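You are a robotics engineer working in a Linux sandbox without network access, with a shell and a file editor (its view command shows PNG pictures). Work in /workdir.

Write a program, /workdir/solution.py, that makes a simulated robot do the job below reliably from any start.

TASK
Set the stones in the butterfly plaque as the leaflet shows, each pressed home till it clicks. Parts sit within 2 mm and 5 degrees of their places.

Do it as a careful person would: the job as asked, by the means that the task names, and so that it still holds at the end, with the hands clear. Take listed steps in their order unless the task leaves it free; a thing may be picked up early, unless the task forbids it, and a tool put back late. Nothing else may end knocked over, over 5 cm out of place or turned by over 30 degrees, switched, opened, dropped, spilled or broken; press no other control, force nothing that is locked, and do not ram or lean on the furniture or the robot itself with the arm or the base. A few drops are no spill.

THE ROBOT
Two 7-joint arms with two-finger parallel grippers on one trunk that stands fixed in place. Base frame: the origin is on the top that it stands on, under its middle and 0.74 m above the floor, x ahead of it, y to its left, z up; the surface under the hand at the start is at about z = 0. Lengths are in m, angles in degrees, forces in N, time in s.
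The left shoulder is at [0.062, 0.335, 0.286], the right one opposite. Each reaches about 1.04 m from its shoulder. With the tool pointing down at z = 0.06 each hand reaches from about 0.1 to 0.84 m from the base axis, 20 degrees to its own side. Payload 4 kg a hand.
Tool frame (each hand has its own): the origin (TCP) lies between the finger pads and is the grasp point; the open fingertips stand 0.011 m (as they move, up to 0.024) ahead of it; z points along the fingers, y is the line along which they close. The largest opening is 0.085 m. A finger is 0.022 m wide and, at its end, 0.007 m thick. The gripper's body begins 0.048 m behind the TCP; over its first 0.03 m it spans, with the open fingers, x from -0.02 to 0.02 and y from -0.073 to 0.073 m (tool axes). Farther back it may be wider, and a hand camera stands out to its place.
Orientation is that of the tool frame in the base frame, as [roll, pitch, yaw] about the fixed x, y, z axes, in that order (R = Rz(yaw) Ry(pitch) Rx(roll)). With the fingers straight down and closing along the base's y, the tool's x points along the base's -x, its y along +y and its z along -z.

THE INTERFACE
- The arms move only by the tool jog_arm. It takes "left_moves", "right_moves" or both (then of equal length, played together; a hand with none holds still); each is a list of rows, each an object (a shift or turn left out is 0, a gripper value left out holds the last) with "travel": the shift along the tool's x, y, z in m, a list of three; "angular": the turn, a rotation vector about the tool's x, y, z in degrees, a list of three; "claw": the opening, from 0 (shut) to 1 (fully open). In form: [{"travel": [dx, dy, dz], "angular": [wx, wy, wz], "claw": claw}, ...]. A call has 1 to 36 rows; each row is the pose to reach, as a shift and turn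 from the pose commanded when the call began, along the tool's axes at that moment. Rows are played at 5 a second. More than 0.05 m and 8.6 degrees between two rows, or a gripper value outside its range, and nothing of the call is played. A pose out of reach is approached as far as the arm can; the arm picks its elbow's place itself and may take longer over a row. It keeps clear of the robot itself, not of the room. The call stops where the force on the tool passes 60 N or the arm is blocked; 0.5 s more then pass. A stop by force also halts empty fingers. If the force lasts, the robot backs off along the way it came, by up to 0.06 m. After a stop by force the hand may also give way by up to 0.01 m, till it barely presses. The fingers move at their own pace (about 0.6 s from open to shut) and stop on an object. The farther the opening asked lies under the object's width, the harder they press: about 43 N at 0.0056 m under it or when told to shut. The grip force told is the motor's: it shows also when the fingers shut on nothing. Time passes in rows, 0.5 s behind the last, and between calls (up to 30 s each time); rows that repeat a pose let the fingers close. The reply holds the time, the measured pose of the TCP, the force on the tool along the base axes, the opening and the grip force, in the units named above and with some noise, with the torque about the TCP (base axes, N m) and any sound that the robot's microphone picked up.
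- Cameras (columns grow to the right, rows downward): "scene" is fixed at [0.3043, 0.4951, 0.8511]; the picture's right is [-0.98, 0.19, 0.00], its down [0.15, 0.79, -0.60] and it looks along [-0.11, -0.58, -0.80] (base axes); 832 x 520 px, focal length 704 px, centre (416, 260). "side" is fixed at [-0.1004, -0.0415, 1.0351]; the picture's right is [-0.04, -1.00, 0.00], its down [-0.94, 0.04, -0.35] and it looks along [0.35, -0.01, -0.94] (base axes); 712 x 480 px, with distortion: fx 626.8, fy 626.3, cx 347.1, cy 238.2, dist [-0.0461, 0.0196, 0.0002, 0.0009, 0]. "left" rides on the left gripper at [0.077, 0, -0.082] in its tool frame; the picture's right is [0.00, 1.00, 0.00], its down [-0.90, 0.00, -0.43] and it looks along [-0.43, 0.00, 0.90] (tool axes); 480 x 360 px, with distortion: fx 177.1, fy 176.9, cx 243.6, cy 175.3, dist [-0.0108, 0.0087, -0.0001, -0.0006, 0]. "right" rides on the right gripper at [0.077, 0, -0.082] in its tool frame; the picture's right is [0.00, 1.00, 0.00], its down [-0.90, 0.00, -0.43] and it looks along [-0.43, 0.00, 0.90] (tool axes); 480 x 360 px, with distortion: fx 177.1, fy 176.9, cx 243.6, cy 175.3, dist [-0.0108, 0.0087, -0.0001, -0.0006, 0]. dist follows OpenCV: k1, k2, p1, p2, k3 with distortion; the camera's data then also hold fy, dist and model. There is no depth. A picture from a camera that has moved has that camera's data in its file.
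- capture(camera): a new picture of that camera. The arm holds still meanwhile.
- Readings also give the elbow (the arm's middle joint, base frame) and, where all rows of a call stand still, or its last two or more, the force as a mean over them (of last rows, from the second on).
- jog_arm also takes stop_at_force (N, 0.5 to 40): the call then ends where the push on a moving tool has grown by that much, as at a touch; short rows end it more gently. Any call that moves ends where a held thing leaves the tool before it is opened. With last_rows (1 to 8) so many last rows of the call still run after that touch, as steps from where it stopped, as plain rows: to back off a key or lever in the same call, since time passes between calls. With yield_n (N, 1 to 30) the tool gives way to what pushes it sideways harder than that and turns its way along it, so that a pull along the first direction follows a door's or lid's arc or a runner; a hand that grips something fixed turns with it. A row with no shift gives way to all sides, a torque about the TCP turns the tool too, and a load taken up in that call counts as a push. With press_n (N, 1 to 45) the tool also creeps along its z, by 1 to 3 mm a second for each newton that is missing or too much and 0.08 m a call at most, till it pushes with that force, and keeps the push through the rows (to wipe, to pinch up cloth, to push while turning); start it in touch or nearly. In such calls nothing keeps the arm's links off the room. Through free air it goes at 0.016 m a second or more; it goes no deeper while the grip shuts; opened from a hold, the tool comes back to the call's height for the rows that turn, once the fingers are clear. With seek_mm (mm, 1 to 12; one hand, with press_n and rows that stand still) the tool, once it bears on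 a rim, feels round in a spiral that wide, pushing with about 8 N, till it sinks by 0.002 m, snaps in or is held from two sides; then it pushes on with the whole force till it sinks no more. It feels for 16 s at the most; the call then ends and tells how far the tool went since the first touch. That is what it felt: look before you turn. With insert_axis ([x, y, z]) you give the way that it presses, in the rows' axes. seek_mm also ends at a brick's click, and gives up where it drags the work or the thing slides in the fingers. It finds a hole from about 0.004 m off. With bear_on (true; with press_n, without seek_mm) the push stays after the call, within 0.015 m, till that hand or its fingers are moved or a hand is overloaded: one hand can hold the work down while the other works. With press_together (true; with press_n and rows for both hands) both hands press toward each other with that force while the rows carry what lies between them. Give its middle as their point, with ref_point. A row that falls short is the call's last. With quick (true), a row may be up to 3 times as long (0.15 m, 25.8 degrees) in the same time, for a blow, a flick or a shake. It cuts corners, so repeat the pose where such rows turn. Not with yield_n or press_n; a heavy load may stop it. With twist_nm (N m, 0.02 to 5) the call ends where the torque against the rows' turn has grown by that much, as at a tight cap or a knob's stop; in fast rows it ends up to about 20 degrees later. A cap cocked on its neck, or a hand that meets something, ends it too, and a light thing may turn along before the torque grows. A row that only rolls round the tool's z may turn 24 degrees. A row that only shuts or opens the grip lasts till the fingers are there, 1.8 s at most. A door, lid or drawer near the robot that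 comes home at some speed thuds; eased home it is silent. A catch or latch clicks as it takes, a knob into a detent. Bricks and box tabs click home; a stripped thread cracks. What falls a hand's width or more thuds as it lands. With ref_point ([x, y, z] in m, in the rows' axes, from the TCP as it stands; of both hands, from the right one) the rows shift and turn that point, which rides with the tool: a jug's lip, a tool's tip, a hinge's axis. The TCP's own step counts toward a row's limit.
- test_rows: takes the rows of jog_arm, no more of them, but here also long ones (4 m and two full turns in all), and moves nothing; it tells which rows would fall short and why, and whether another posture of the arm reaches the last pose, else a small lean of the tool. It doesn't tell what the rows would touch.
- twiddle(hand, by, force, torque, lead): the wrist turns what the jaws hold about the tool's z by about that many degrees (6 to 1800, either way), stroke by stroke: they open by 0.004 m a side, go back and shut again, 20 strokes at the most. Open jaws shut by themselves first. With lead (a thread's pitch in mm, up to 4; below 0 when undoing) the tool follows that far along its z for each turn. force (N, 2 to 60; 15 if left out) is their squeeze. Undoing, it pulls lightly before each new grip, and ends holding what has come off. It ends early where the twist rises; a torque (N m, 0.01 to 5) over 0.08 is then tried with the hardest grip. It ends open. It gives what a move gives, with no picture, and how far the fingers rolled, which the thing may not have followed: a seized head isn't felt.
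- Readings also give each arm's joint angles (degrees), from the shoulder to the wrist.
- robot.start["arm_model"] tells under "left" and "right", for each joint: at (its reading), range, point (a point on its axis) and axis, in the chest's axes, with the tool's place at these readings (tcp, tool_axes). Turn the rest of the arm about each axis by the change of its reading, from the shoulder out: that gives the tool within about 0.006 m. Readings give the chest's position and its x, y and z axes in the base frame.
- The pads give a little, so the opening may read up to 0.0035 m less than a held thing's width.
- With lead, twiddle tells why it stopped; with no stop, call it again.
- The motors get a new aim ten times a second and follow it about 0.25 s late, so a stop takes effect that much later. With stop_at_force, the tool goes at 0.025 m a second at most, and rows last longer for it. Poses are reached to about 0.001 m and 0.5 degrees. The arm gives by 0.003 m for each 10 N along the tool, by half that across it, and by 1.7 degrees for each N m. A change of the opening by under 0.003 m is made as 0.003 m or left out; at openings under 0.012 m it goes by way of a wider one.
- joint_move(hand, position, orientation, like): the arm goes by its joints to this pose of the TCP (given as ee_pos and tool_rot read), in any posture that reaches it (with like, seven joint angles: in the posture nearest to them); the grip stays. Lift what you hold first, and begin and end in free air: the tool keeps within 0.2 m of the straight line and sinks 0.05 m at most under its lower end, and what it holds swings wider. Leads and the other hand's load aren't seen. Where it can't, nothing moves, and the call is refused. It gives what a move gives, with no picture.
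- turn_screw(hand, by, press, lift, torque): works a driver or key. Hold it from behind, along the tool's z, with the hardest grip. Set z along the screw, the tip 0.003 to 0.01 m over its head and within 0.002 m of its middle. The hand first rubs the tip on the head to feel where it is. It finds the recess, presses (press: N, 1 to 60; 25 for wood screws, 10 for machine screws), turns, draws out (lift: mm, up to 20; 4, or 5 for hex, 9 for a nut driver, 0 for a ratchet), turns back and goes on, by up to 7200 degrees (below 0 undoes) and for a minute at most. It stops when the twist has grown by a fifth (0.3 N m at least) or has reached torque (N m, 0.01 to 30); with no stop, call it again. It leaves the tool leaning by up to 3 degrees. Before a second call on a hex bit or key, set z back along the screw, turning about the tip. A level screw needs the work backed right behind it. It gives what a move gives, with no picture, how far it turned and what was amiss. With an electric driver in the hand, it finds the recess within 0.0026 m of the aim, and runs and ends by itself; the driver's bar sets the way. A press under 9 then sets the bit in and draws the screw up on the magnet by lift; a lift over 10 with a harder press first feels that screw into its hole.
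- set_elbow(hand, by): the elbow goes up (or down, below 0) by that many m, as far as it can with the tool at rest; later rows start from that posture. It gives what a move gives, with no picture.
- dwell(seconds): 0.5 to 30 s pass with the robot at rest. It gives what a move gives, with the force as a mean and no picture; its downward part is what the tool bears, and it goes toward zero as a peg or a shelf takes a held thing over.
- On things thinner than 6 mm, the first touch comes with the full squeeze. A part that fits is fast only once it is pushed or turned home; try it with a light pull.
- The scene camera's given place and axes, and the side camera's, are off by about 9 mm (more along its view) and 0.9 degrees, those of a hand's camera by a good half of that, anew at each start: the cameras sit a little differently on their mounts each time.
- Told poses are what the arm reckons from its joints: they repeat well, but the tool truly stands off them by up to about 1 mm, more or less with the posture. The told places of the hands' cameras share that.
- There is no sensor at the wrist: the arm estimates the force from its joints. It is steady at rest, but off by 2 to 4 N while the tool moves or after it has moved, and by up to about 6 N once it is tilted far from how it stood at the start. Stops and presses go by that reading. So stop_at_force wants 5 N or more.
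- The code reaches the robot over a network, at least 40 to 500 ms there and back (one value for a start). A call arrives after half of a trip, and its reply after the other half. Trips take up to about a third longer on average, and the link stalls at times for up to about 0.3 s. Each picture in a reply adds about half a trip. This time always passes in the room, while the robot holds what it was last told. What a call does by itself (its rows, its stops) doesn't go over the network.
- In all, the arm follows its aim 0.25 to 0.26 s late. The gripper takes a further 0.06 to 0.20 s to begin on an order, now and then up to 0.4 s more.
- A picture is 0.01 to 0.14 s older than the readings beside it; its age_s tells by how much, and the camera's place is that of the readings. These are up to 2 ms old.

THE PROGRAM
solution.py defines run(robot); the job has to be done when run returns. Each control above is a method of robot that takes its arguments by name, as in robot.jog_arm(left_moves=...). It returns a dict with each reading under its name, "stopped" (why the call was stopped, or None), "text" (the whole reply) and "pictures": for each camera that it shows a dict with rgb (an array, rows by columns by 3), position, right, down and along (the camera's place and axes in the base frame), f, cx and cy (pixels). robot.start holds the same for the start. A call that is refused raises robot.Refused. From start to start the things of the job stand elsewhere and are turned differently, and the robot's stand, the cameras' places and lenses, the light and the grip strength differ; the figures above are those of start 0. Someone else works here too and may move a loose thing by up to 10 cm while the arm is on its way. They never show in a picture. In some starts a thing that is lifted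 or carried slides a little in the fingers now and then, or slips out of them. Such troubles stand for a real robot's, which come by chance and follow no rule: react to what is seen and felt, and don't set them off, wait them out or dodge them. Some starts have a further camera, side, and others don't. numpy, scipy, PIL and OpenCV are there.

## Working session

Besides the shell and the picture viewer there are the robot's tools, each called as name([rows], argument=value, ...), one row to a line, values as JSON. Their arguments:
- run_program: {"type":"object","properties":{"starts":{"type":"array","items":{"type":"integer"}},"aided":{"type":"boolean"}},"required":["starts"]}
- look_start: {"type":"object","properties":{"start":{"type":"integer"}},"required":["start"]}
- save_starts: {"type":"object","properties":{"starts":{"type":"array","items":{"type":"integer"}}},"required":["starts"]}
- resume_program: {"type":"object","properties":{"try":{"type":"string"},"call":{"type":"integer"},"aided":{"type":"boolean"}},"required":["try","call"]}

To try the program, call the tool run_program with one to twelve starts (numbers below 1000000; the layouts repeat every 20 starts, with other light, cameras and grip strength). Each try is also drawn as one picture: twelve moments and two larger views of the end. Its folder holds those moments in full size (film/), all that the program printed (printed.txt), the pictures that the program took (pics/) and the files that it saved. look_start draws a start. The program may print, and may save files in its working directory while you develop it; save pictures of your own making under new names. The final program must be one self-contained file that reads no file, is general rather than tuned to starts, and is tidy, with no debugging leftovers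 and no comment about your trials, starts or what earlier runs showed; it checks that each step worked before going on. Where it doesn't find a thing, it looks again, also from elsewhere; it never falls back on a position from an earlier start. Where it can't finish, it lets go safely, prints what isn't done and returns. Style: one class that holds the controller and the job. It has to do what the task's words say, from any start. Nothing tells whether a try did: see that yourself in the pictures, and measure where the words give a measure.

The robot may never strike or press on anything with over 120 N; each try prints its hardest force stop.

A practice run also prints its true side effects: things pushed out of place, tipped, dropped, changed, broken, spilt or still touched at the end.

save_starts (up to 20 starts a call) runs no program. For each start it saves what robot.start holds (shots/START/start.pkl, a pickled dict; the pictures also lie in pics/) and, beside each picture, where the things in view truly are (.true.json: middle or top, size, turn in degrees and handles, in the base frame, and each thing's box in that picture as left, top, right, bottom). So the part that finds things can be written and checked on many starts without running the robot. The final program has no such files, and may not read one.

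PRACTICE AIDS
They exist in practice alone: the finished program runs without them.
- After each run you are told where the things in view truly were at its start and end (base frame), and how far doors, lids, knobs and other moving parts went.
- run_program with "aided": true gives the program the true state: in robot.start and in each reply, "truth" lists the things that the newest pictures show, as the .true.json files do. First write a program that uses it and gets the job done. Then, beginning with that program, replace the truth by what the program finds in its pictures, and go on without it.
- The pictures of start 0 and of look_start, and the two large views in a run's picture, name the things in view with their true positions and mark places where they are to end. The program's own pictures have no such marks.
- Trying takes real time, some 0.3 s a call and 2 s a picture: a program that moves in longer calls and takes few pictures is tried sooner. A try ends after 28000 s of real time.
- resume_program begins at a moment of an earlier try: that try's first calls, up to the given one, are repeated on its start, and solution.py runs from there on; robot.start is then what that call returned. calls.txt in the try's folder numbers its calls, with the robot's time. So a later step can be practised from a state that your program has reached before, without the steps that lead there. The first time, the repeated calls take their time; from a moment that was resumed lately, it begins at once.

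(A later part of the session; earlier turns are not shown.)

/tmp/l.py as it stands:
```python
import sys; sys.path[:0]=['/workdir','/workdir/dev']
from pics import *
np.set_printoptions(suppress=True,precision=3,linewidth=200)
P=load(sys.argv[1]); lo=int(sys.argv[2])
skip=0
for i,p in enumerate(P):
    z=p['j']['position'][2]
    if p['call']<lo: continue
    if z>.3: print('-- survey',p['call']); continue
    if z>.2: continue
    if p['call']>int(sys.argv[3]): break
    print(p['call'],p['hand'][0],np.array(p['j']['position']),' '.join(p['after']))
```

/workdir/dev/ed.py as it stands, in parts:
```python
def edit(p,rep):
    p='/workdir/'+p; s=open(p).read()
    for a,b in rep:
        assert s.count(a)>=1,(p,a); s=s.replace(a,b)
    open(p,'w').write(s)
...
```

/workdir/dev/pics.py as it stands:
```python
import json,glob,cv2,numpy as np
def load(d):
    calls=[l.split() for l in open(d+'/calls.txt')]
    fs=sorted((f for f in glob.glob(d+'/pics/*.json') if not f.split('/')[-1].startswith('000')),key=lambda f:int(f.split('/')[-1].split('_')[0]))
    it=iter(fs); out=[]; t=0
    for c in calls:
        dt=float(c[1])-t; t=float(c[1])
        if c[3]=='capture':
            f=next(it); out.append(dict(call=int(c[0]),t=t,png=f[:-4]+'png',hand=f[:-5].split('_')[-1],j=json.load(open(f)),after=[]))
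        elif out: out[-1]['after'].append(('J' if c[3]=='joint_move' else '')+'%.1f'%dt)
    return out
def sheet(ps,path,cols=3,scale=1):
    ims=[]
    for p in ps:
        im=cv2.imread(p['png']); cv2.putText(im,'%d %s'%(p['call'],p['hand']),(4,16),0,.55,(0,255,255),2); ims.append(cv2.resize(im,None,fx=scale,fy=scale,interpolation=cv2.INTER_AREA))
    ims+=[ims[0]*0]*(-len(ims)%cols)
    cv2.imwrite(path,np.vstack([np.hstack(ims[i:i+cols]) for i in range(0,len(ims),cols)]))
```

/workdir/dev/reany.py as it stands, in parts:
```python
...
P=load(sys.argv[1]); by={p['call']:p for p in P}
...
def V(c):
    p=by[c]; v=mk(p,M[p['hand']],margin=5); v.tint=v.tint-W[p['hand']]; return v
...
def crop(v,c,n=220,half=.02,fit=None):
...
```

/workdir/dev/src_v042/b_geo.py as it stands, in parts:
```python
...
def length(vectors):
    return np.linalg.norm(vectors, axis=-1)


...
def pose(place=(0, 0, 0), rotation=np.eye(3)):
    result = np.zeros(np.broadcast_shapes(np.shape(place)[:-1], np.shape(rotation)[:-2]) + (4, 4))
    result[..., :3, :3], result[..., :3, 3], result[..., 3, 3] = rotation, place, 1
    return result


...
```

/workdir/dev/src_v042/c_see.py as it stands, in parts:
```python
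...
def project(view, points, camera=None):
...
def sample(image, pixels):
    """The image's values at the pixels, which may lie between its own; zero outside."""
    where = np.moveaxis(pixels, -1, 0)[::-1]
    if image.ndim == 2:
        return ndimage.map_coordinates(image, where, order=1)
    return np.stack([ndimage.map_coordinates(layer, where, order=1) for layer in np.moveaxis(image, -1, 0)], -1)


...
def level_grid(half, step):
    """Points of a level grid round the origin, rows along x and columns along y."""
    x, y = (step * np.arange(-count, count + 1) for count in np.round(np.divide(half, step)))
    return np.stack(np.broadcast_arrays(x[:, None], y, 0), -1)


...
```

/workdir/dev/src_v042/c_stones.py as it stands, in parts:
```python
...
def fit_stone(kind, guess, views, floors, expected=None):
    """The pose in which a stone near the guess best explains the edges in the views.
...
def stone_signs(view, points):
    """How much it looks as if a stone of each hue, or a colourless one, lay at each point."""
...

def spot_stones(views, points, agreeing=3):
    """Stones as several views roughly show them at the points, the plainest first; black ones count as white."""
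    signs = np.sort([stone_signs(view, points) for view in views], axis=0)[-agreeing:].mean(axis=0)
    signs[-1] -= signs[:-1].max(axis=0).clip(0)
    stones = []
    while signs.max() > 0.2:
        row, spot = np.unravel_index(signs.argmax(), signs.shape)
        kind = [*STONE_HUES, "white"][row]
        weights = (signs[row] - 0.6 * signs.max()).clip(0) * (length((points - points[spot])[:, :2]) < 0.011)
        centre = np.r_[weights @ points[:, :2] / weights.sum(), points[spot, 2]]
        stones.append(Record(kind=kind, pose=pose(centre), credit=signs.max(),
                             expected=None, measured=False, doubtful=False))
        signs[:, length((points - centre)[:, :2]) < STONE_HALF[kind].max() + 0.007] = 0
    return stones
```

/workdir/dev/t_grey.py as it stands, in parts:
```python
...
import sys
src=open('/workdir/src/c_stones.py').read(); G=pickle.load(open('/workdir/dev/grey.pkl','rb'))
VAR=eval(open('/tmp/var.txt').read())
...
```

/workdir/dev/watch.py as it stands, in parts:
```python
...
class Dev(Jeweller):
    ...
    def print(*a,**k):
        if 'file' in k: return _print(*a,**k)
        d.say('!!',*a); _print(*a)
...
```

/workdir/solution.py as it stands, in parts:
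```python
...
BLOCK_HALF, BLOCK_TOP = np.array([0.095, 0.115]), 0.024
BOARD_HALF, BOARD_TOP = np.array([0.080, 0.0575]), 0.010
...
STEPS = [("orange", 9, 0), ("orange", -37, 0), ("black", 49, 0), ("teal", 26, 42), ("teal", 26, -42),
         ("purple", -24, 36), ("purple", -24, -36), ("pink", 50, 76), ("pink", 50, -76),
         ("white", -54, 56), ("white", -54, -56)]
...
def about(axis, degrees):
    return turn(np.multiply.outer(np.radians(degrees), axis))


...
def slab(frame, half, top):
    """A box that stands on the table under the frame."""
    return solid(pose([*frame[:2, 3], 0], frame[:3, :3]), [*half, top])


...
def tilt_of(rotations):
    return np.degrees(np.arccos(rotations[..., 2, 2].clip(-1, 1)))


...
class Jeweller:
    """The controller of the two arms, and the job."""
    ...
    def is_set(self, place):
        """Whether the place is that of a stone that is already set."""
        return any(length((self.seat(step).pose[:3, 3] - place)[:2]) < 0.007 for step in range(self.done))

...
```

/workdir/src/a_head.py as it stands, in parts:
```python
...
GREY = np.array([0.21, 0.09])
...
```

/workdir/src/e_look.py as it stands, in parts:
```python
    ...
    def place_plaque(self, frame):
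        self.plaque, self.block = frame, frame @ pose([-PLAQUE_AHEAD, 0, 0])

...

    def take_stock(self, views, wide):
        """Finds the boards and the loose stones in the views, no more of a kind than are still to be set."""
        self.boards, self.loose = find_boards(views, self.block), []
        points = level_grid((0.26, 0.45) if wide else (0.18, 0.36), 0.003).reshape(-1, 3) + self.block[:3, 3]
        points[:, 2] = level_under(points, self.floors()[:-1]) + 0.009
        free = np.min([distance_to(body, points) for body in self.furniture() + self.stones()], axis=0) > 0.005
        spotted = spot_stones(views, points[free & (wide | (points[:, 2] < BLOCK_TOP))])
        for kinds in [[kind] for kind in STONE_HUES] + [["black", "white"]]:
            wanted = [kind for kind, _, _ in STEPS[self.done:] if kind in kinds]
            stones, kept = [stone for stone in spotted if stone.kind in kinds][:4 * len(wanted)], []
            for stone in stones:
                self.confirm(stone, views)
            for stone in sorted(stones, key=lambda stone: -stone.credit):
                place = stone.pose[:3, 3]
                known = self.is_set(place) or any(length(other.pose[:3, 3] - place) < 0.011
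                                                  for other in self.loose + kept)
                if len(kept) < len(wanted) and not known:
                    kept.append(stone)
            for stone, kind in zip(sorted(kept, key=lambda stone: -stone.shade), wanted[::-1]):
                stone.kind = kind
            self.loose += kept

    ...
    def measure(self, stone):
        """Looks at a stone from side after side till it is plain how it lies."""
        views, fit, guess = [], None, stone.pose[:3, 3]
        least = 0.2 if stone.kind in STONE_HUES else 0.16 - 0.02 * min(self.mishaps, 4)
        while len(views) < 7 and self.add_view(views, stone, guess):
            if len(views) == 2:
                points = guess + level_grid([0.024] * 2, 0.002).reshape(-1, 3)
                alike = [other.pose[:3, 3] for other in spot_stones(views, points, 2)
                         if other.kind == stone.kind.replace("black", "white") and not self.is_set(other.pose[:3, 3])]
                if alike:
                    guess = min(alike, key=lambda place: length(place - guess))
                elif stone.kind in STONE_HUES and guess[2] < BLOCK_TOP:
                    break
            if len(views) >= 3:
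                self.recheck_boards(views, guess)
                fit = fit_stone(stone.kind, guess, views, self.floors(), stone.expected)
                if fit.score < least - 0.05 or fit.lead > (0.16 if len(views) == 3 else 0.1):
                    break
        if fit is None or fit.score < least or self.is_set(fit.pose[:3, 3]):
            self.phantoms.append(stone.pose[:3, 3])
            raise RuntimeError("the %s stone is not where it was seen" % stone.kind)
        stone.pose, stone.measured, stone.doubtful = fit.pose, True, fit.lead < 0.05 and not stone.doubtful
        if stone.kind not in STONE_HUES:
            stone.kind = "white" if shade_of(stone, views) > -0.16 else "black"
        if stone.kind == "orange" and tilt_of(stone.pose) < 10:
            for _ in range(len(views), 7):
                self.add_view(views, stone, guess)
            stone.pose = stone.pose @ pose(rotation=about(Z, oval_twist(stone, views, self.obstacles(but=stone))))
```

run_program(starts=[170,171,172,173,174,175,176,177,178,179])

```text
start 170: the program ran to its end; ended at 967 s after 551 calls; force stops 0; side effects: none; picture: runs/045_start170/film.png
truly, at the start (base frame, m): black round stone middle [0.242, 0.194, 0.008], turned -179.0 degrees; orange oval stone middle [0.267, 0.095, 0.018], turned -87.0 degrees; orange oval stone middle [0.377, -0.359, 0.008], turned 69.0 degrees; teal round stone middle [0.338, 0.097, 0.018], turned 144.0 degrees; pink round stone middle [0.378, 0.1, 0.018], turned 87.0 degrees; purple square stone middle [0.359, 0.181, 0.018], turned -169.0 degrees; white round stone middle [0.242, 0.133, 0.018], turned 105.0 degrees; teal round stone middle [0.329, -0.225, 0.018], turned -128.0 degrees; pink round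 stone middle [0.211, -0.23, 0.008], turned -78.0 degrees; purple square stone middle [0.247, -0.262, 0.018], turned -143.0 degrees; white round stone middle [0.45, -0.244, 0.008], turned 87.0 degrees; butterfly plaque leaflet middle [0.595, -0.04, 0.133], turned -96.0 degrees; stone board middle [0.325, -0.271, 0.005], turned -87.0 degrees; stone board middle [0.314, 0.124, 0.005], turned -87.0 degrees; headscarf middle [0.488, -0.568, 0.026], its own corners [[0.567, -0.513, 0.005], [0.534, -0.589, 0.012], [0.444, -0.707, 0.003], [0.41, -0.52, 0.001]], 26% lying open; butterfly plaque middle [0.331, -0.07, 0.027], turned -90.0 degrees
truly, at the end (base frame, m): black round stone middle [0.38, -0.071, 0.034], turned -55.0 degrees; orange oval stone middle [0.34, -0.071, 0.034], turned -89.0 degrees; orange oval stone middle [0.294, -0.071, 0.034], turned -89.0 degrees; teal round stone middle [0.357, -0.113, 0.034], turned 141.0 degrees; pink round stone middle [0.381, -0.147, 0.034], turned 130.0 degrees; purple square stone middle [0.307, -0.107, 0.034], turned 180.0 degrees; white round stone middle [0.277, -0.127, 0.034], turned 128.0 degrees; teal round stone middle [0.357, -0.029, 0.034], turned -118.0 degrees; pink round stone middle [0.381, 0.005, 0.034], turned 168.0 degrees; purple square stone middle [0.307, -0.035, 0.034], turned -90.0 degrees; white round stone middle [0.277, -0.015, 0.034], turned -103.0 degrees
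All the stones are set.

start 171: the program ran to its end; ended at 851 s after 463 calls; force stops 0; side effects: none; picture: runs/045_start171/film.png
truly, at the start (base frame, m): black round stone middle [0.234, 0.297, 0.018], turned 89.0 degrees; orange oval stone middle [0.219, 0.214, 0.018], turned 23.0 degrees; orange oval stone middle [0.347, -0.217, 0.018], turned -37.0 degrees; teal round stone middle [0.279, 0.272, 0.018], turned -85.0 degrees; pink round stone middle [0.326, 0.209, 0.018], turned -63.0 degrees; purple square stone middle [0.343, 0.249, 0.018], turned 30.0 degrees; white round stone middle [0.284, 0.22, 0.018], turned -85.0 degrees; teal round stone middle [0.286, -0.131, 0.018], turned -177.0 degrees; pink round stone middle [0.335, -0.137, 0.018], turned -77.0 degrees; purple square stone middle [0.237, -0.241, 0.011], turned 17.0 degrees; white round stone middle [0.229, -0.17, 0.018], turned 23.0 degrees; butterfly plaque leaflet middle [0.543, 0.046, 0.133], turned -85.0 degrees; stone board middle [0.281, 0.246, 0.005], turned -85.0 degrees; butterfly plaque middle [0.281, 0.03, 0.027], turned -90.0 degrees; setting block middle [0.28, 0.03, 0.015], turned -90.0 degrees; stone board middle [0.275, -0.169, 0.005], turned -89.0 degrees
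truly, at the end (base frame, m): black round stone middle [0.33, 0.029, 0.034], turned 110.0 degrees; orange oval stone middle [0.244, 0.029, 0.034], turned 91.0 degrees; orange oval stone middle [0.29, 0.029, 0.034], turned -89.0 degrees; teal round stone middle [0.307, 0.071, 0.034], turned -167.0 degrees; pink round stone middle [0.331, 0.105, 0.034], turned -90.0 degrees; purple square stone middle [0.257, 0.065, 0.034], turned 0.0 degrees; white round stone middle [0.227, 0.085, 0.034], turned -105.0 degrees; teal round stone middle [0.307, -0.013, 0.034], turned -152.0 degrees; pink round stone middle [0.331, -0.047, 0.034], turned -1.0 degrees; purple square stone middle [0.257, -0.007, 0.034], turned 0.0 degrees; white round stone middle [0.227, -0.027, 0.034], turned 45.0 degrees
All the stones are set.

start 172: the program ran to its end; ended at 966 s after 511 calls; force stops 0; side effects: none; picture: runs/045_start172/film.png
truly, at the start (base frame, m): black round stone middle [0.305, 0.206, 0.018], turned 167.0 degrees; orange oval stone middle [0.207, 0.192, 0.018], turned -44.0 degrees; orange oval stone middle [0.187, -0.255, 0.009], turned -82.0 degrees; teal round stone middle [0.193, 0.261, 0.018], turned 115.0 degrees; pink round stone middle [0.341, 0.191, 0.018], turned -112.0 degrees; purple square stone middle [0.325, 0.306, 0.008], turned -95.0 degrees; white round stone middle [0.394, 0.245, 0.008], turned 66.0 degrees; teal round stone middle [0.248, -0.163, 0.018], turned -175.0 degrees; pink round stone middle [0.35, -0.152, 0.018], turned -4.0 degrees; purple square stone middle [0.321, -0.234, 0.018], turned -139.0 degrees; white round stone middle [0.152, -0.173, 0.008], turned -90.0 degrees; butterfly plaque leaflet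 middle [0.562, -0.006, 0.133], turned -89.0 degrees; stone board middle [0.27, 0.235, 0.005], turned -90.0 degrees; stone board middle [0.28, -0.195, 0.005], turned -89.0 degrees; butterfly plaque middle [0.281, 0.03, 0.027], turned -90.0 degrees; setting block middle [0.28, 0.03, 0.015], turned -90.0 degrees
truly, at the end (base frame, m): black round stone middle [0.331, 0.03, 0.034], turned -173.0 degrees; orange oval stone middle [0.245, 0.03, 0.034], turned -89.0 degrees; orange oval stone middle [0.291, 0.03, 0.034], turned 91.0 degrees; teal round stone middle [0.308, -0.012, 0.034], turned 139.0 degrees; pink round stone middle [0.332, 0.106, 0.034], turned -171.0 degrees; purple square stone middle [0.258, -0.006, 0.034], turned -90.0 degrees; white round stone middle [0.228, 0.086, 0.034], turned -53.0 degrees; teal round stone middle [0.308, 0.072, 0.034], turned -178.0 degrees; pink round stone middle [0.332, -0.046, 0.034], turned 23.0 degrees; purple square stone middle [0.258, 0.066, 0.034], turned -90.0 degrees; white round stone middle [0.228, -0.026, 0.034], turned -31.0 degrees
All the stones are set.

start 173: the program ran to its end; ended at 1012 s after 562 calls; force stops 0; side effects: none; picture: runs/045_start173/film.png
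truly, at the start (base frame, m): black round stone middle [0.291, 0.241, 0.008], turned 170.0 degrees; orange oval stone middle [0.249, 0.128, 0.018], turned 162.0 degrees; orange oval stone middle [0.265, -0.269, 0.018], turned 126.0 degrees; teal round stone middle [0.408, 0.137, 0.013], turned 87.0 degrees; pink round stone middle [0.322, 0.129, 0.018], turned 113.0 degrees; purple square stone middle [0.371, 0.126, 0.018], turned -90.0 degrees; white round stone middle [0.334, 0.066, 0.008], turned -2.0 degrees; teal round stone middle [0.364, -0.293, 0.018], turned -65.0 degrees; pink round stone middle [0.293, -0.346, 0.008], turned -17.0 degrees; purple square stone middle [0.372, -0.202, 0.009], turned 149.0 degrees; white round stone middle [0.411, -0.224, 0.008], turned -39.0 degrees; stone board middle [0.32, 0.135, 0.005], turned -90.0 degrees; headscarf middle [0.488, -0.568, 0.026], its own corners [[0.567, -0.513, 0.005], [0.534, -0.589, 0.012], [0.444, -0.707, 0.003], [0.41, -0.52, 0.001]], 26% lying open; butterfly plaque middle [0.331, -0.07, 0.027], turned -90.0 degrees; butterfly plaque leaflet middle [0.595, -0.122, 0.133], turned -91.0 degrees; setting block middle [0.33, -0.07, 0.015], turned -90.0 degrees
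truly, at the end (base frame, m): black round stone middle [0.38, -0.071, 0.034], turned 74.0 degrees; orange oval stone middle [0.34, -0.071, 0.034], turned 91.0 degrees; orange oval stone middle [0.294, -0.071, 0.034], turned 91.0 degrees; teal round stone middle [0.357, -0.113, 0.034], turned 90.0 degrees; pink round stone middle [0.381, 0.005, 0.034], turned 82.0 degrees; purple square stone middle [0.307, -0.035, 0.034], turned -90.0 degrees; white round stone middle [0.277, -0.015, 0.034], turned 173.0 degrees; teal round stone middle [0.357, -0.029, 0.034], turned -109.0 degrees; pink round stone middle [0.381, -0.147, 0.034], turned 133.0 degrees; purple square stone middle [0.307, -0.107, 0.034], turned -90.0 degrees; white round stone middle [0.277, -0.127, 0.034], turned -1.0 degrees
All the stones are set.

start 174: the program ran to its end; ended at 927 s after 537 calls; force stops 0; side effects: none; picture: runs/045_start174/film.png
truly, at the start (base frame, m): black round stone middle [0.402, 0.157, 0.008], turned 113.0 degrees; orange oval stone middle [0.246, 0.143, 0.018], turned 100.0 degrees; orange oval stone middle [0.3, -0.27, 0.018], turned -126.0 degrees; teal round stone middle [0.308, 0.205, 0.018], turned -83.0 degrees; pink round stone middle [0.36, 0.181, 0.018], turned -13.0 degrees; purple square stone middle [0.396, 0.209, 0.013], turned 45.0 degrees; white round stone middle [0.401, 0.124, 0.008], turned -110.0 degrees; teal round stone middle [0.384, -0.249, 0.018], turned 126.0 degrees; pink round stone middle [0.355, -0.147, 0.008], turned 2.0 degrees; purple square stone middle [0.259, -0.231, 0.018], turned -76.0 degrees; white round stone middle [0.245, -0.329, 0.008], turned -9.0 degrees; headscarf middle [0.488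, -0.518, 0.026], its own corners [[0.567, -0.463, 0.005], [0.534, -0.539, 0.012], [0.444, -0.658, 0.003], [0.41, -0.47, 0.001]], 26% lying open; stone board middle [0.32, -0.225, 0.005], turned -90.0 degrees; butterfly plaque middle [0.331, -0.02, 0.027], turned -90.0 degrees; butterfly plaque leaflet middle [0.574, 0.01, 0.133], turned -98.0 degrees; setting block middle [0.33, -0.02, 0.015], turned -90.0 degrees
truly, at the end (base frame, m): black round stone middle [0.381, -0.02, 0.034], turned 45.0 degrees; orange oval stone middle [0.295, -0.02, 0.034], turned 91.0 degrees; orange oval stone middle [0.341, -0.02, 0.034], turned -88.0 degrees; teal round stone middle [0.357, 0.022, 0.034], turned -122.0 degrees; pink round stone middle [0.382, -0.096, 0.034], turned 38.0 degrees; purple square stone middle [0.307, 0.016, 0.034], turned 90.0 degrees; white round stone middle [0.277, 0.036, 0.034], turned -111.0 degrees; teal round stone middle [0.358, -0.062, 0.034], turned -155.0 degrees; pink round stone middle [0.381, 0.056, 0.034], turned 70.0 degrees; purple square stone middle [0.308, -0.056, 0.034], turned -89.0 degrees; white round stone middle [0.278, -0.076, 0.034], turned -36.0 degrees
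All the stones are set.

start 175: the program ran to its end; ended at 1129 s after 640 calls; force stops 0; side effects: none; picture: runs/045_start175/film.png
truly, at the start (base frame, m): black round stone middle [0.281, 0.219, 0.008], turned 71.0 degrees; orange oval stone middle [0.261, 0.342, 0.018], turned 92.0 degrees; orange oval stone middle [0.337, -0.122, 0.018], turned -38.0 degrees; teal round stone middle [0.359, 0.301, 0.013], turned -82.0 degrees; pink round stone middle [0.314, 0.218, 0.008], turned 13.0 degrees; purple square stone middle [0.197, 0.316, 0.018], turned -130.0 degrees; white round stone middle [0.202, 0.214, 0.008], turned 178.0 degrees; teal round stone middle [0.255, -0.098, 0.018], turned 140.0 degrees; pink round stone middle [0.294, -0.231, 0.008], turned -171.0 degrees; purple square stone middle [0.209, -0.056, 0.013], turned -51.0 degrees; white round stone middle [0.391, -0.176, 0.008], turned 91.0 degrees; butterfly plaque leaflet middle [0.537, 0.051, 0.133], turned -94.0 degrees; stone board middle [0.27, 0.285, 0.005], turned -90.0 degrees; stone board middle [0.27, -0.125, 0.005], turned -90.0 degrees; butterfly plaque middle [0.281, 0.08, 0.027], turned -90.0 degrees; setting block middle [0.28, 0.08, 0.015], turned -90.0 degrees
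truly, at the end (base frame, m): black round stone middle [0.331, 0.08, 0.034], turned 115.0 degrees; orange oval stone middle [0.245, 0.08, 0.034], turned 91.0 degrees; orange oval stone middle [0.291, 0.08, 0.034], turned -89.0 degrees; teal round stone middle [0.308, 0.122, 0.034], turned -50.0 degrees; pink round stone middle [0.332, 0.004, 0.034], turned 43.0 degrees; purple square stone middle [0.258, 0.044, 0.034], turned 180.0 degrees; white round stone middle [0.228, 0.024, 0.034], turned 12.0 degrees; teal round stone middle [0.308, 0.038, 0.034], turned -171.0 degrees; pink round stone middle [0.332, 0.156, 0.034], turned 48.0 degrees; purple square stone middle [0.258, 0.116, 0.034], turned 0.0 degrees; white round stone middle [0.228, 0.136, 0.034], turned -16.0 degrees
Step 4: the teal stone is not where it was seen
All the stones are set.

start 176: the program ran to its end; ended at 1161 s after 587 calls; force stops 0; side effects: none; picture: runs/045_start176/film.png
truly, at the start (base frame, m): black round stone middle [0.212, 0.177, 0.018], turned 156.0 degrees; orange oval stone middle [0.158, 0.14, 0.018], turned 139.0 degrees; orange oval stone middle [0.149, -0.172, 0.018], turned 32.0 degrees; teal round stone middle [0.226, 0.212, 0.018], turned -91.0 degrees; pink round stone middle [0.119, 0.246, 0.008], turned -11.0 degrees; purple square stone middle [0.248, 0.134, 0.018], turned 86.0 degrees; white round stone middle [0.319, 0.262, 0.008], turned 141.0 degrees; teal round stone middle [0.225, -0.22, 0.018], turned -106.0 degrees; pink round stone middle [0.333, -0.171, 0.008], turned 94.0 degrees; purple square stone middle [0.282, -0.217, 0.018], turned 26.0 degrees; white round stone middle [0.167, -0.272, 0.018], turned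 96.0 degrees; butterfly plaque leaflet middle [0.474, 0.039, 0.133], turned -100.0 degrees; stone board middle [0.226, 0.186, 0.005], turned -91.0 degrees; stone board middle [0.218, -0.221, 0.005], turned -87.0 degrees; headscarf middle [0.388, -0.518, 0.026], its own corners [[0.467, -0.463, 0.005], [0.434, -0.539, 0.012], [0.344, -0.657, 0.003], [0.31, -0.47, 0.001]], 26% lying open; butterfly plaque middle [0.231, -0.02, 0.027], turned -90.0 degrees
truly, at the end (base frame, m): black round stone middle [0.28, -0.02, 0.034], turned 169.0 degrees; orange oval stone middle [0.194, -0.02, 0.034], turned 91.0 degrees; orange oval stone middle [0.24, -0.02, 0.034], turned 91.0 degrees; teal round stone middle [0.258, -0.062, 0.034], turned -127.0 degrees; pink round stone middle [0.282, -0.096, 0.034], turned 127.0 degrees; purple square stone middle [0.207, 0.016, 0.034], turned 90.0 degrees; white round stone middle [0.177, 0.036, 0.034], turned 46.0 degrees; teal round stone middle [0.257, 0.022, 0.034], turned -130.0 degrees; pink round stone middle [0.281, 0.056, 0.034], turned 62.0 degrees; purple square stone middle [0.208, -0.056, 0.034], turned 90.0 degrees; white round stone middle [0.178, -0.076, 0.034], turned 171.0 degrees
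All the stones are set.

start 177: the program ran to its end; ended at 966 s after 500 calls; force stops 0; side effects: none; picture: runs/045_start177/film.png
truly, at the start (base frame, m): black round stone middle [0.398, 0.247, 0.018], turned -177.0 degrees; orange oval stone middle [0.227, 0.246, 0.012], turned 46.0 degrees; orange oval stone middle [0.256, -0.085, 0.018], turned 78.0 degrees; teal round stone middle [0.35, 0.317, 0.018], turned -175.0 degrees; pink round stone middle [0.272, 0.311, 0.018], turned -90.0 degrees; purple square stone middle [0.276, 0.342, 0.018], turned 4.0 degrees; white round stone middle [0.334, 0.205, 0.008], turned 146.0 degrees; teal round stone middle [0.32, -0.099, 0.018], turned -90.0 degrees; pink round stone middle [0.411, -0.073, 0.008], turned -115.0 degrees; purple square stone middle [0.262, -0.16, 0.018], turned 113.0 degrees; white round stone middle [0.399, -0.145, 0.018], turned -137.0 degrees; stone board middle [0.32, -0.125, 0.005], turned -90.0 degrees; butterfly plaque leaflet middle [0.608, 0.111, 0.133], turned -92.0 degrees; stone board middle [0.32, 0.285, 0.005], turned -90.0 degrees; butterfly plaque middle [0.331, 0.08, 0.027], turned -90.0 degrees; setting block middle [0.33, 0.08, 0.015], turned -90.0 degrees
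truly, at the end (base frame, m): black round stone middle [0.38, 0.08, 0.034], turned -145.0 degrees; orange oval stone middle [0.34, 0.08, 0.034], turned 92.0 degrees; orange oval stone middle [0.294, 0.08, 0.034], turned 91.0 degrees; teal round stone middle [0.357, 0.122, 0.034], turned 99.0 degrees; pink round stone middle [0.382, 0.004, 0.034], turned -56.0 degrees; purple square stone middle [0.308, 0.044, 0.034], turned 0.0 degrees; white round stone middle [0.278, 0.023, 0.034], turned -55.0 degrees; teal round stone middle [0.358, 0.038, 0.034], turned -65.0 degrees; pink round stone middle [0.381, 0.156, 0.034], turned -75.0 degrees; purple square stone middle [0.307, 0.116, 0.034], turned 91.0 degrees; white round stone middle [0.277, 0.135, 0.034], turned -104.0 degrees
All the stones are set.

start 178: the program ran to its end; ended at 2142 s after 1080 calls; force stops 0; side effects: none; picture: runs/045_start178/film.png
truly, at the start (base frame, m): black round stone middle [0.367, 0.073, 0.008], turned 94.0 degrees; orange oval stone middle [0.34, 0.016, 0.011], turned 82.0 degrees; orange oval stone middle [0.188, -0.285, 0.009], turned 113.0 degrees; teal round stone middle [0.213, 0.151, 0.013], turned -100.0 degrees; pink round stone middle [0.352, 0.152, 0.008], turned 41.0 degrees; purple square stone middle [0.285, 0.105, 0.018], turned -15.0 degrees; white round stone middle [0.25, 0.019, 0.008], turned 35.0 degrees; teal round stone middle [0.306, -0.319, 0.018], turned 27.0 degrees; pink round stone middle [0.173, -0.383, 0.008], turned 114.0 degrees; purple square stone middle [0.255, -0.372, 0.018], turned -90.0 degrees; white round stone middle [0.251, -0.293, 0.008], turned 122.0 degrees; headscarf middle [0.438, -0.618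, 0.026], its own corners [[0.517, -0.563, 0.005], [0.484, -0.639, 0.012], [0.394, -0.758, 0.003], [0.36, -0.57, 0.001]], 26% lying open; butterfly plaque leaflet middle [0.551, -0.2, 0.133], turned -88.0 degrees; stone board middle [0.268, -0.358, 0.005], turned -66.0 degrees; butterfly plaque middle [0.281, -0.12, 0.027], turned -90.0 degrees; setting block middle [0.28, -0.12, 0.015], turned -90.0 degrees
truly, at the end (base frame, m): black round stone middle [0.33, -0.12, 0.034], turned 127.0 degrees; orange oval stone middle [0.244, -0.121, 0.034], turned 92.0 degrees; orange oval stone middle [0.29, -0.12, 0.034], turned 92.0 degrees; teal round stone middle [0.308, -0.162, 0.034], turned -42.0 degrees; pink round stone middle [0.33, -0.044, 0.034], turned 25.0 degrees; purple square stone middle [0.257, -0.157, 0.034], turned 1.0 degrees; white round stone middle [0.226, -0.065, 0.034], turned 82.0 degrees; teal round stone middle [0.306, -0.078, 0.034], turned -1.0 degrees; pink round stone middle [0.332, -0.196, 0.034], turned -3.0 degrees; purple square stone middle [0.257, -0.085, 0.034], turned -89.0 degrees; white round stone middle [0.228, -0.177, 0.034], turned -127.0 degrees
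Step 5: the teal stone is not where it was seen
Step 8: the pink stone is not where it was seen
Step 9: the pink stone is not where it was seen
Step 9: the pink stone is not where it was seen
Step 9: the pink stone is not where it was seen
Step 9: the pink stone is not where it was seen
Step 9: the pink stone is not where it was seen
Step 9: the pink stone is not where it was seen
Step 9: the pink stone is not where it was seen
All the stones are set.

start 179: the program ran to its end; ended at 1229 s after 677 calls; force stops 0; side effects: none; picture: runs/045_start179/film.png
truly, at the start (base frame, m): black round stone middle [0.197, 0.136, 0.008], turned 92.0 degrees; orange oval stone middle [0.222, 0.083, 0.009], turned -76.0 degrees; orange oval stone middle [0.391, -0.199, 0.008], turned 82.0 degrees; teal round stone middle [0.413, 0.167, 0.014], turned 116.0 degrees; pink round stone middle [0.269, 0.184, 0.018], turned 71.0 degrees; purple square stone middle [0.295, 0.058, 0.008], turned 25.0 degrees; white round stone middle [0.29, 0.115, 0.018], turned -173.0 degrees; teal round stone middle [0.27, -0.31, 0.018], turned -108.0 degrees; pink round stone middle [0.303, -0.238, 0.018], turned 117.0 degrees; purple square stone middle [0.386, -0.343, 0.013], turned -32.0 degrees; white round stone middle [0.232, -0.269, 0.008], turned 104.0 degrees; butterfly plaque leaflet middle [0.586, -0.02, 0.133], turned -87.0 degrees; stone board middle [0.322, 0.136, 0.005], turned -95.0 degrees; stone board middle [0.32, -0.275, 0.005], turned -90.0 degrees; butterfly plaque middle [0.331, -0.07, 0.027], turned -90.0 degrees; setting block middle [0.33, -0.07, 0.015], turned -90.0 degrees
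truly, at the end (base frame, m): black round stone middle [0.38, -0.071, 0.034], turned 66.0 degrees; orange oval stone middle [0.294, -0.071, 0.034], turned 91.0 degrees; orange oval stone middle [0.34, -0.071, 0.034], turned -89.0 degrees; teal round stone middle [0.357, -0.029, 0.034], turned 93.0 degrees; pink round stone middle [0.381, -0.147, 0.034], turned 72.0 degrees; purple square stone middle [0.307, -0.035, 0.034], turned -90.0 degrees; white round stone middle [0.277, -0.127, 0.034], turned -170.0 degrees; teal round stone middle [0.357, -0.113, 0.034], turned -156.0 degrees; pink round stone middle [0.381, 0.005, 0.034], turned 164.0 degrees; purple square stone middle [0.307, -0.107, 0.034], turned -90.0 degrees; white round stone middle [0.277, -0.015, 0.034], turned 60.0 degrees
Step 11: the white stone is not where it was seen
All the stones are set.
```

```bash
cd /workdir && export OMP_NUM_THREADS=1 OPENBLAS_NUM_THREADS=1 && python /tmp/l.py runs/045_start178 440 1010 | cut -c1-110
```

```text
441 r [ 0.358 -0.405  0.136] 4.9 J5.3 1.4 1.3 3.3 J3.2 J3.1 1.7
450 l [ 0.257 -0.434  0.166] 1.5 2.5 1.4 1.4 1.7 3.0 1.5 1.3 1.6 1.7
461 l [ 0.281 -0.343  0.137] 3.8
463 l [ 0.333 -0.281  0.106] J4.3 1.4
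466 l [ 0.24  -0.236  0.105] 2.1 J7.9 1.4
470 l [ 0.285 -0.396  0.157] 1.4 2.6 1.4 1.4 2.5 1.3 1.4
478 l [ 0.259 -0.161  0.151] 1.5 3.2 0.9 1.0 0.9 0.9 1.4 1.1 1.4 1.3 J5.8 1.3
491 l [0.263 0.094 0.136] J6.4 1.4
494 l [0.345 0.08  0.105] 2.2
496 l [0.283 0.013 0.105] 2.2 3.2
499 l [0.359 0.086 0.157] 1.5 2.5 1.2 1.3 2.5 1.4 1.4
507 l [ 0.333 -0.155  0.149] 1.5 2.9 0.9 0.9 0.9 1.0 0.9 0.9 1.4 1.2 1.3 1.5 3.7
521 l [ 0.231 -0.408  0.137] 1.8 J5.5 1.4
525 l [ 0.178 -0.3    0.162] J9.3 1.3
-- survey 528
567 l [0.365 0.13  0.137] 1.9 3.5 1.4
571 l [0.38  0.219 0.105] J3.2 1.4
574 l [0.306 0.059 0.105] 5.7
576 l [0.285 0.192 0.137] 2.5 J3.5 1.3
580 l [0.316 0.085 0.147] 1.6 2.5 1.3 1.4 2.1 1.4
587 l [ 0.277 -0.098  0.151] 1.5 2.8 1.0 0.9 1.0 0.9 0.9 1.0 1.3 1.5 1.3 1.6 J3.1 1.3
602 l [ 0.194 -0.343  0.161] J4.2 1.4
605 l [ 0.288 -0.409  0.136] J5.0 1.4
-- survey 608
647 l [ 0.195 -0.342  0.161] 2.2
649 l [ 0.315 -0.411  0.163] J7.7 1.3
-- survey 652
692 l [ 0.211 -0.342  0.162] 2.3
694 l [ 0.142 -0.232  0.157] J9.6 1.4
-- survey 697
735 l [ 0.241 -0.337  0.161] J4.4 1.3
738 l [ 0.209 -0.433  0.137] J6.4 1.3
-- survey 741
780 l [ 0.208 -0.325  0.182] J4.0 1.3
783 l [ 0.31  -0.396  0.157] J5.2 1.3
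-- survey 786
825 l [ 0.218 -0.356  0.162] 2.4
827 l [ 0.149 -0.247  0.158] 1.6 J9.3 1.3
-- survey 831
869 l [ 0.273 -0.101  0.136] 2.4
871 l [ 0.257 -0.18   0.106] 2.0 J4.3 1.3
875 l [ 0.174 -0.107  0.105] J6.3 1.3
-- survey 878
917 l [ 0.248 -0.408  0.155] J7.5 1.3
920 l [ 0.215 -0.265  0.137] J10.3 1.3
923 l [ 0.268 -0.334  0.105] 2.7 J6.5 1.3
927 l [ 0.198 -0.342  0.161] 5.2 J9.8 1.3
931 l [ 0.268 -0.337  0.112] 1.5 2.6 1.1 1.3 2.2 3.0 1.3 1.3 1.4 2.3
942 l [ 0.305 -0.321  0.137] 2.4
944 l [ 0.286 -0.228  0.106] 1.8
946 l [ 0.359 -0.275  0.105] 5.5 1.4 J8.9 1.4
951 l [ 0.2   -0.367  0.144] 1.5 2.5 1.3 1.4 6.0 1.3 3.0 1.1 1.3 1.5 3.2
963 l [0.114 0.176 0.162] J2.8 1.4
966 l [0.186 0.023 0.162] J3.8 1.3
969 l [0.222 0.151 0.161] 3.1 J9.0 1.3 1.3 J3.2 J3.1 1.3
977 r [0.068 0.185 0.147] 1.6 2.6 1.2 1.3 3.3 1.3 1.4
985 r [ 0.293 -0.129  0.151] 1.5 1.8 1.4 1.3 1.9 1.4 1.3 1.3 1.3 1.3 2.3 0.9 0.9 1.0 1.4 1.6 1.3 1.5 2.4
1005 r [0.225 0.033 0.137] J3.9 1.4
1008 r [0.296 0.114 0.105] 5.3
1010 r [ 0.279 -0.05   0.106] 2.2 J6.7 1.4
```

```bash
cd /workdir && export OMP_NUM_THREADS=1 OPENBLAS_NUM_THREADS=1 && cat > /tmp/r.py <<'E'
import sys; sys.path[:0]=['/workdir','/workdir/dev']
from reany import *
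rows=[]; guess=np.array([.173,-.383,.009])
for g in [(521,525),(602,605),(647,649),(692,694),(735,738),(780,783),(825,827),(917,920)]:
    vs=[V(c) for c in g]; pts=guess+level_grid([.024]*2,.002).reshape(-1,3)
    sp=spot_stones(vs,pts,2)
    c=guess[None]
    print(g,[(o.kind,(o.pose[:3,3]*1e3).round(),round(o.credit,2)) for o in sp],'signs',[stone_signs(v,pts).max(axis=1).round(2).tolist() for v in vs])
    for v in vs:
        t=sample(v.tint,project(v,c))[0]; h=t[:2]-GREY; print('    hue %.0f sat %.2f bright %.2f free %.1f'%(np.degrees(np.arctan2(h[1],h[0])),length(h),t[2],sample(v.free,project(v,c))[0]))
    rows.append(np.hstack([crop(v,guess,160,.035)[:,:160] for v in vs]))
cv2.imwrite('/tmp/a.png',np.vstack([np.hstack(rows[:4]),np.hstack(rows[4:])]))
E
python /tmp/r.py runs/045_start178
```

```text
(521, 525) [('purple', array([ 171., -382.,    9.]), np.float64(0.88)), ('white', array([ 188., -363.,    9.]), np.float64(0.35)), ('white', array([ 196., -381.,    9.]), np.float64(0.33))] signs [[0.0, 0.94, 0.71, -0.0, 0.44], [0.0, 0.92, 0.67, -0.0, 0.49]]
    hue 52 sat 0.39 bright 0.64 free 1.0
    hue 120 sat 0.19 bright 0.81 free 1.0
(602, 605) [('purple', array([ 169., -383.,    9.]), np.float64(0.9)), ('white', array([ 192., -377.,    9.]), np.float64(0.45)), ('white', array([ 186., -361.,    9.]), np.float64(0.34)), ('white', array([ 197., -393.,    9.]), np.float64(0.25))] signs [[0.0, 0.93, 0.83, -0.0, 0.51], [0.0, 0.99, 0.95, 0.06, 0.53]]
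    hue 81 sat 0.22 bright 0.74 free 1.0
    hue 38 sat 0.48 bright 0.52 free 1.0
(647, 649) [('purple', array([ 169., -382.,    9.]), np.float64(0.79)), ('white', array([ 191., -376.,    9.]), np.float64(0.42)), ('white', array([ 186., -360.,    9.]), np.float64(0.36)), ('white', array([ 197., -392.,    9.]), np.float64(0.31))] signs [[0.0, 0.93, 0.81, -0.0, 0.45], [0.0, 0.89, 0.94, 0.02, 0.58]]
    hue 64 sat 0.27 bright 0.66 free 1.0
    hue 34 sat 0.56 bright 0.49 free 1.0
(692, 694) [('pink', array([ 173., -378.,    9.]), np.float64(0.81)), ('white', array([ 193., -377.,    9.]), np.float64(0.34)), ('white', array([ 187., -361.,    9.]), np.float64(0.34)), ('purple', array([ 170., -393.,    9.]), np.float64(0.25))] signs [[0.0, 0.97, 0.67, 0.0, 0.53], [0.0, 0.82, 1.0, 0.0, 0.47]]
    hue 74 sat 0.22 bright 0.70 free 1.0
    hue 47 sat 0.35 bright 0.59 free 1.0
(735, 738) [('purple', array([ 170., -382.,    9.]), np.float64(0.89)), ('white', array([ 190., -373.,    9.]), np.float64(0.4)), ('white', array([ 184., -359.,    9.]), np.float64(0.34)), ('white', array([ 197., -389.,    9.]), np.float64(0.31))] signs [[0.0, 0.98, 0.96, 0.05, 0.65], [0.0, 0.94, 0.92, -0.0, 0.45]]
    hue 62 sat 0.26 bright 0.68 free 1.0
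    hue 41 sat 0.48 bright 0.55 free 1.0
(780, 783) [('purple', array([ 169., -383.,    9.]), np.float64(0.86)), ('white', array([ 191., -376.,    9.]), np.float64(0.42)), ('white', array([ 186., -360.,    9.]), np.float64(0.33)), ('white', array([ 197., -392.,    9.]), np.float64(0.31))] signs [[0.0, 0.83, 0.67, -0.0, 0.43], [0.0, 0.96, 0.99, 0.09, 0.59]]
    hue 98 sat 0.21 bright 0.78 free 1.0
    hue 40 sat 0.46 bright 0.56 free 1.0
(825, 827) [('purple', array([ 172., -384.,    9.]), np.float64(0.81)), ('white', array([ 188., -365.,    9.]), np.float64(0.35)), ('white', array([ 196., -382.,    9.]), np.float64(0.34))] signs [[0.0, 0.98, 0.73, 0.01, 0.58], [0.0, 0.88, 0.85, -0.0, 0.5]]
    hue 54 sat 0.31 bright 0.63 free 1.0
    hue 66 sat 0.26 bright 0.69 free 1.0
(917, 920) [('purple', array([ 170., -384.,    9.]), np.float64(0.75)), ('white', array([ 189., -366.,    9.]), np.float64(0.37)), ('white', array([ 195., -384.,    9.]), np.float64(0.35))] signs [[0.0, 0.92, 0.81, -0.0, 0.42], [0.0, 0.9, 0.94, 0.01, 0.41]]
    hue 50 sat 0.40 bright 0.63 free 1.0
    hue 78 sat 0.21 bright 0.72 free 1.0
```

View /tmp/a.png

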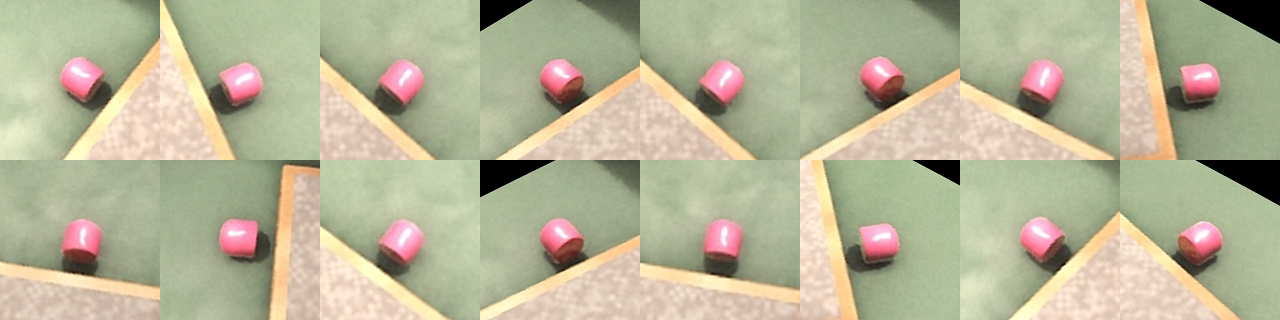

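```bash
cd /workdir && export OMP_NUM_THREADS=1 OPENBLAS_NUM_THREADS=1 && rm -rf dev/src_v045 && cp -r src dev/src_v045 && python - <<'E'
exec(open('/workdir/dev/ed.py').read())
edit('src/e_look.py',[
('''    def take_stock(self, views, wide):
''','''    def spot(self, views, points, agreeing):
        """The loose stones that the views show at the points.

        In strong light a pink stone looks purple, so it is taken for pink once the purple ones are set.
        """
        stones = [stone for stone in spot_stones(views, points, agreeing) if not self.is_set(stone.pose[:3, 3])]
        if all(kind != "purple" for kind, _, _ in STEPS[self.done:]):
            for stone in stones:
                stone.kind = stone.kind.replace("purple", "pink")
        return stones

    def take_stock(self, views, wide):
'''),
("spotted = spot_stones(views, points[free & (wide | (points[:, 2] < BLOCK_TOP))])","spotted = self.spot(views, points[free & (wide | (points[:, 2] < BLOCK_TOP))], 3)"),
('''                alike = [other.pose[:3, 3] for other in spot_stones(views, points, 2)
                         if other.kind == stone.kind.replace("black", "white") and not self.is_set(other.pose[:3, 3])]
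''','''                alike = [other.pose[:3, 3] for other in self.spot(views, points, 2)
                         if other.kind == stone.kind.replace("black", "white")]
''')])
edit('src/c_stones.py',[("def spot_stones(views, points, agreeing=3):","def spot_stones(views, points, agreeing):")])
E
./build.sh; awk 'length>120' solution.py; grep -n "spot_stones" solution.py
cat > /tmp/r.py <<'E'
import sys; sys.path[:0]=['/workdir','/workdir/dev']
from reany import *
import pickle
st=pickle.load(open('shots/18/start.pkl','rb'))
class R: start=st; Refused=KeyError
J=Jeweller(R); J.place_plaque(frame); J.done=8
guess=np.array([.173,-.383,.009]); fl=[slab(pose([.268,-.358,0],about(Z,24)),BOARD_HALF,BOARD_TOP)]+floors
for g in [(521,525,605),(602,649,694),(735,738,783),(825,827,917)]:
    vs=[V(c) for c in g]; pts=guess+level_grid([.024]*2,.002).reshape(-1,3)
    print(g,[o.kind for o in J.spot(vs[:2],pts,2)],[(k,)+(lambda f:('t%.0f s%.2f l%.2f'%(tilt_of(f.pose),f.score,f.lead),))(fit_stone(k,guess,vs,fl)) for k in ('pink','purple')])
ov=[i for i,p in enumerate(P) if p['j']['position'][2]>.3 and p['call']>600]
for i in ov:
    J.take_stock([V(p['call']) for p in P[i:i+17]],True); print(P[i]['call'],[(s.kind,(s.pose[:2,3]*1e3).round().tolist(),round(float(s.credit),1)) for s in J.loose],flush=True)
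E
python /tmp/r.py runs/045_start178
```

```text
806:def spot_stones(views, points, agreeing):
1327:        stones = [stone for stone in spot_stones(views, points, agreeing) if not self.is_set(stone.pose[:3, 3])]
(521, 525, 605) ['pink', 'white', 'white'] [('pink', 't90 s0.69 l0.19'), ('purple', 't135 s0.08 l0.00')]
(602, 649, 694) ['pink', 'white', 'white', 'white'] [('pink', 't90 s0.55 l0.11'), ('purple', 't135 s0.09 l0.04')]
(735, 738, 783) ['pink', 'white', 'white', 'white'] [('pink', 't90 s0.75 l0.19'), ('purple', 't90 s0.09 l0.05')]
(825, 827, 917) ['pink', 'white', 'white'] [('pink', 't90 s0.65 l0.17'), ('purple', 't135 s0.06 l0.01')]
608 [('pink', [172.0, -383.0], 2.7), ('white', [249.0, 20.0], 3.6), ('white', [250.0, -292.0], 2.1)]
652 [('pink', [172.0, -382.0], 2.8), ('white', [249.0, 20.0], 3.9), ('white', [250.0, -292.0], 2.3)]
697 [('pink', [171.0, -383.0], 3.2), ('white', [249.0, 20.0], 3.5), ('white', [250.0, -293.0], 2.3)]
741 [('pink', [171.0, -383.0], 3.2), ('white', [249.0, 20.0], 3.9), ('white', [250.0, -292.0], 2.3)]
786 [('pink', [172.0, -382.0], 3.0), ('white', [249.0, 20.0], 3.3), ('white', [250.0, -292.0], 2.5)]
831 [('pink', [172.0, -383.0], 2.8), ('white', [249.0, 19.0], 3.4), ('white', [250.0, -292.0], 2.3)]
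878 [('pink', [172.0, -382.0], 3.2), ('white', [249.0, 19.0], 3.2), ('white', [250.0, -292.0], 2.3)]
```

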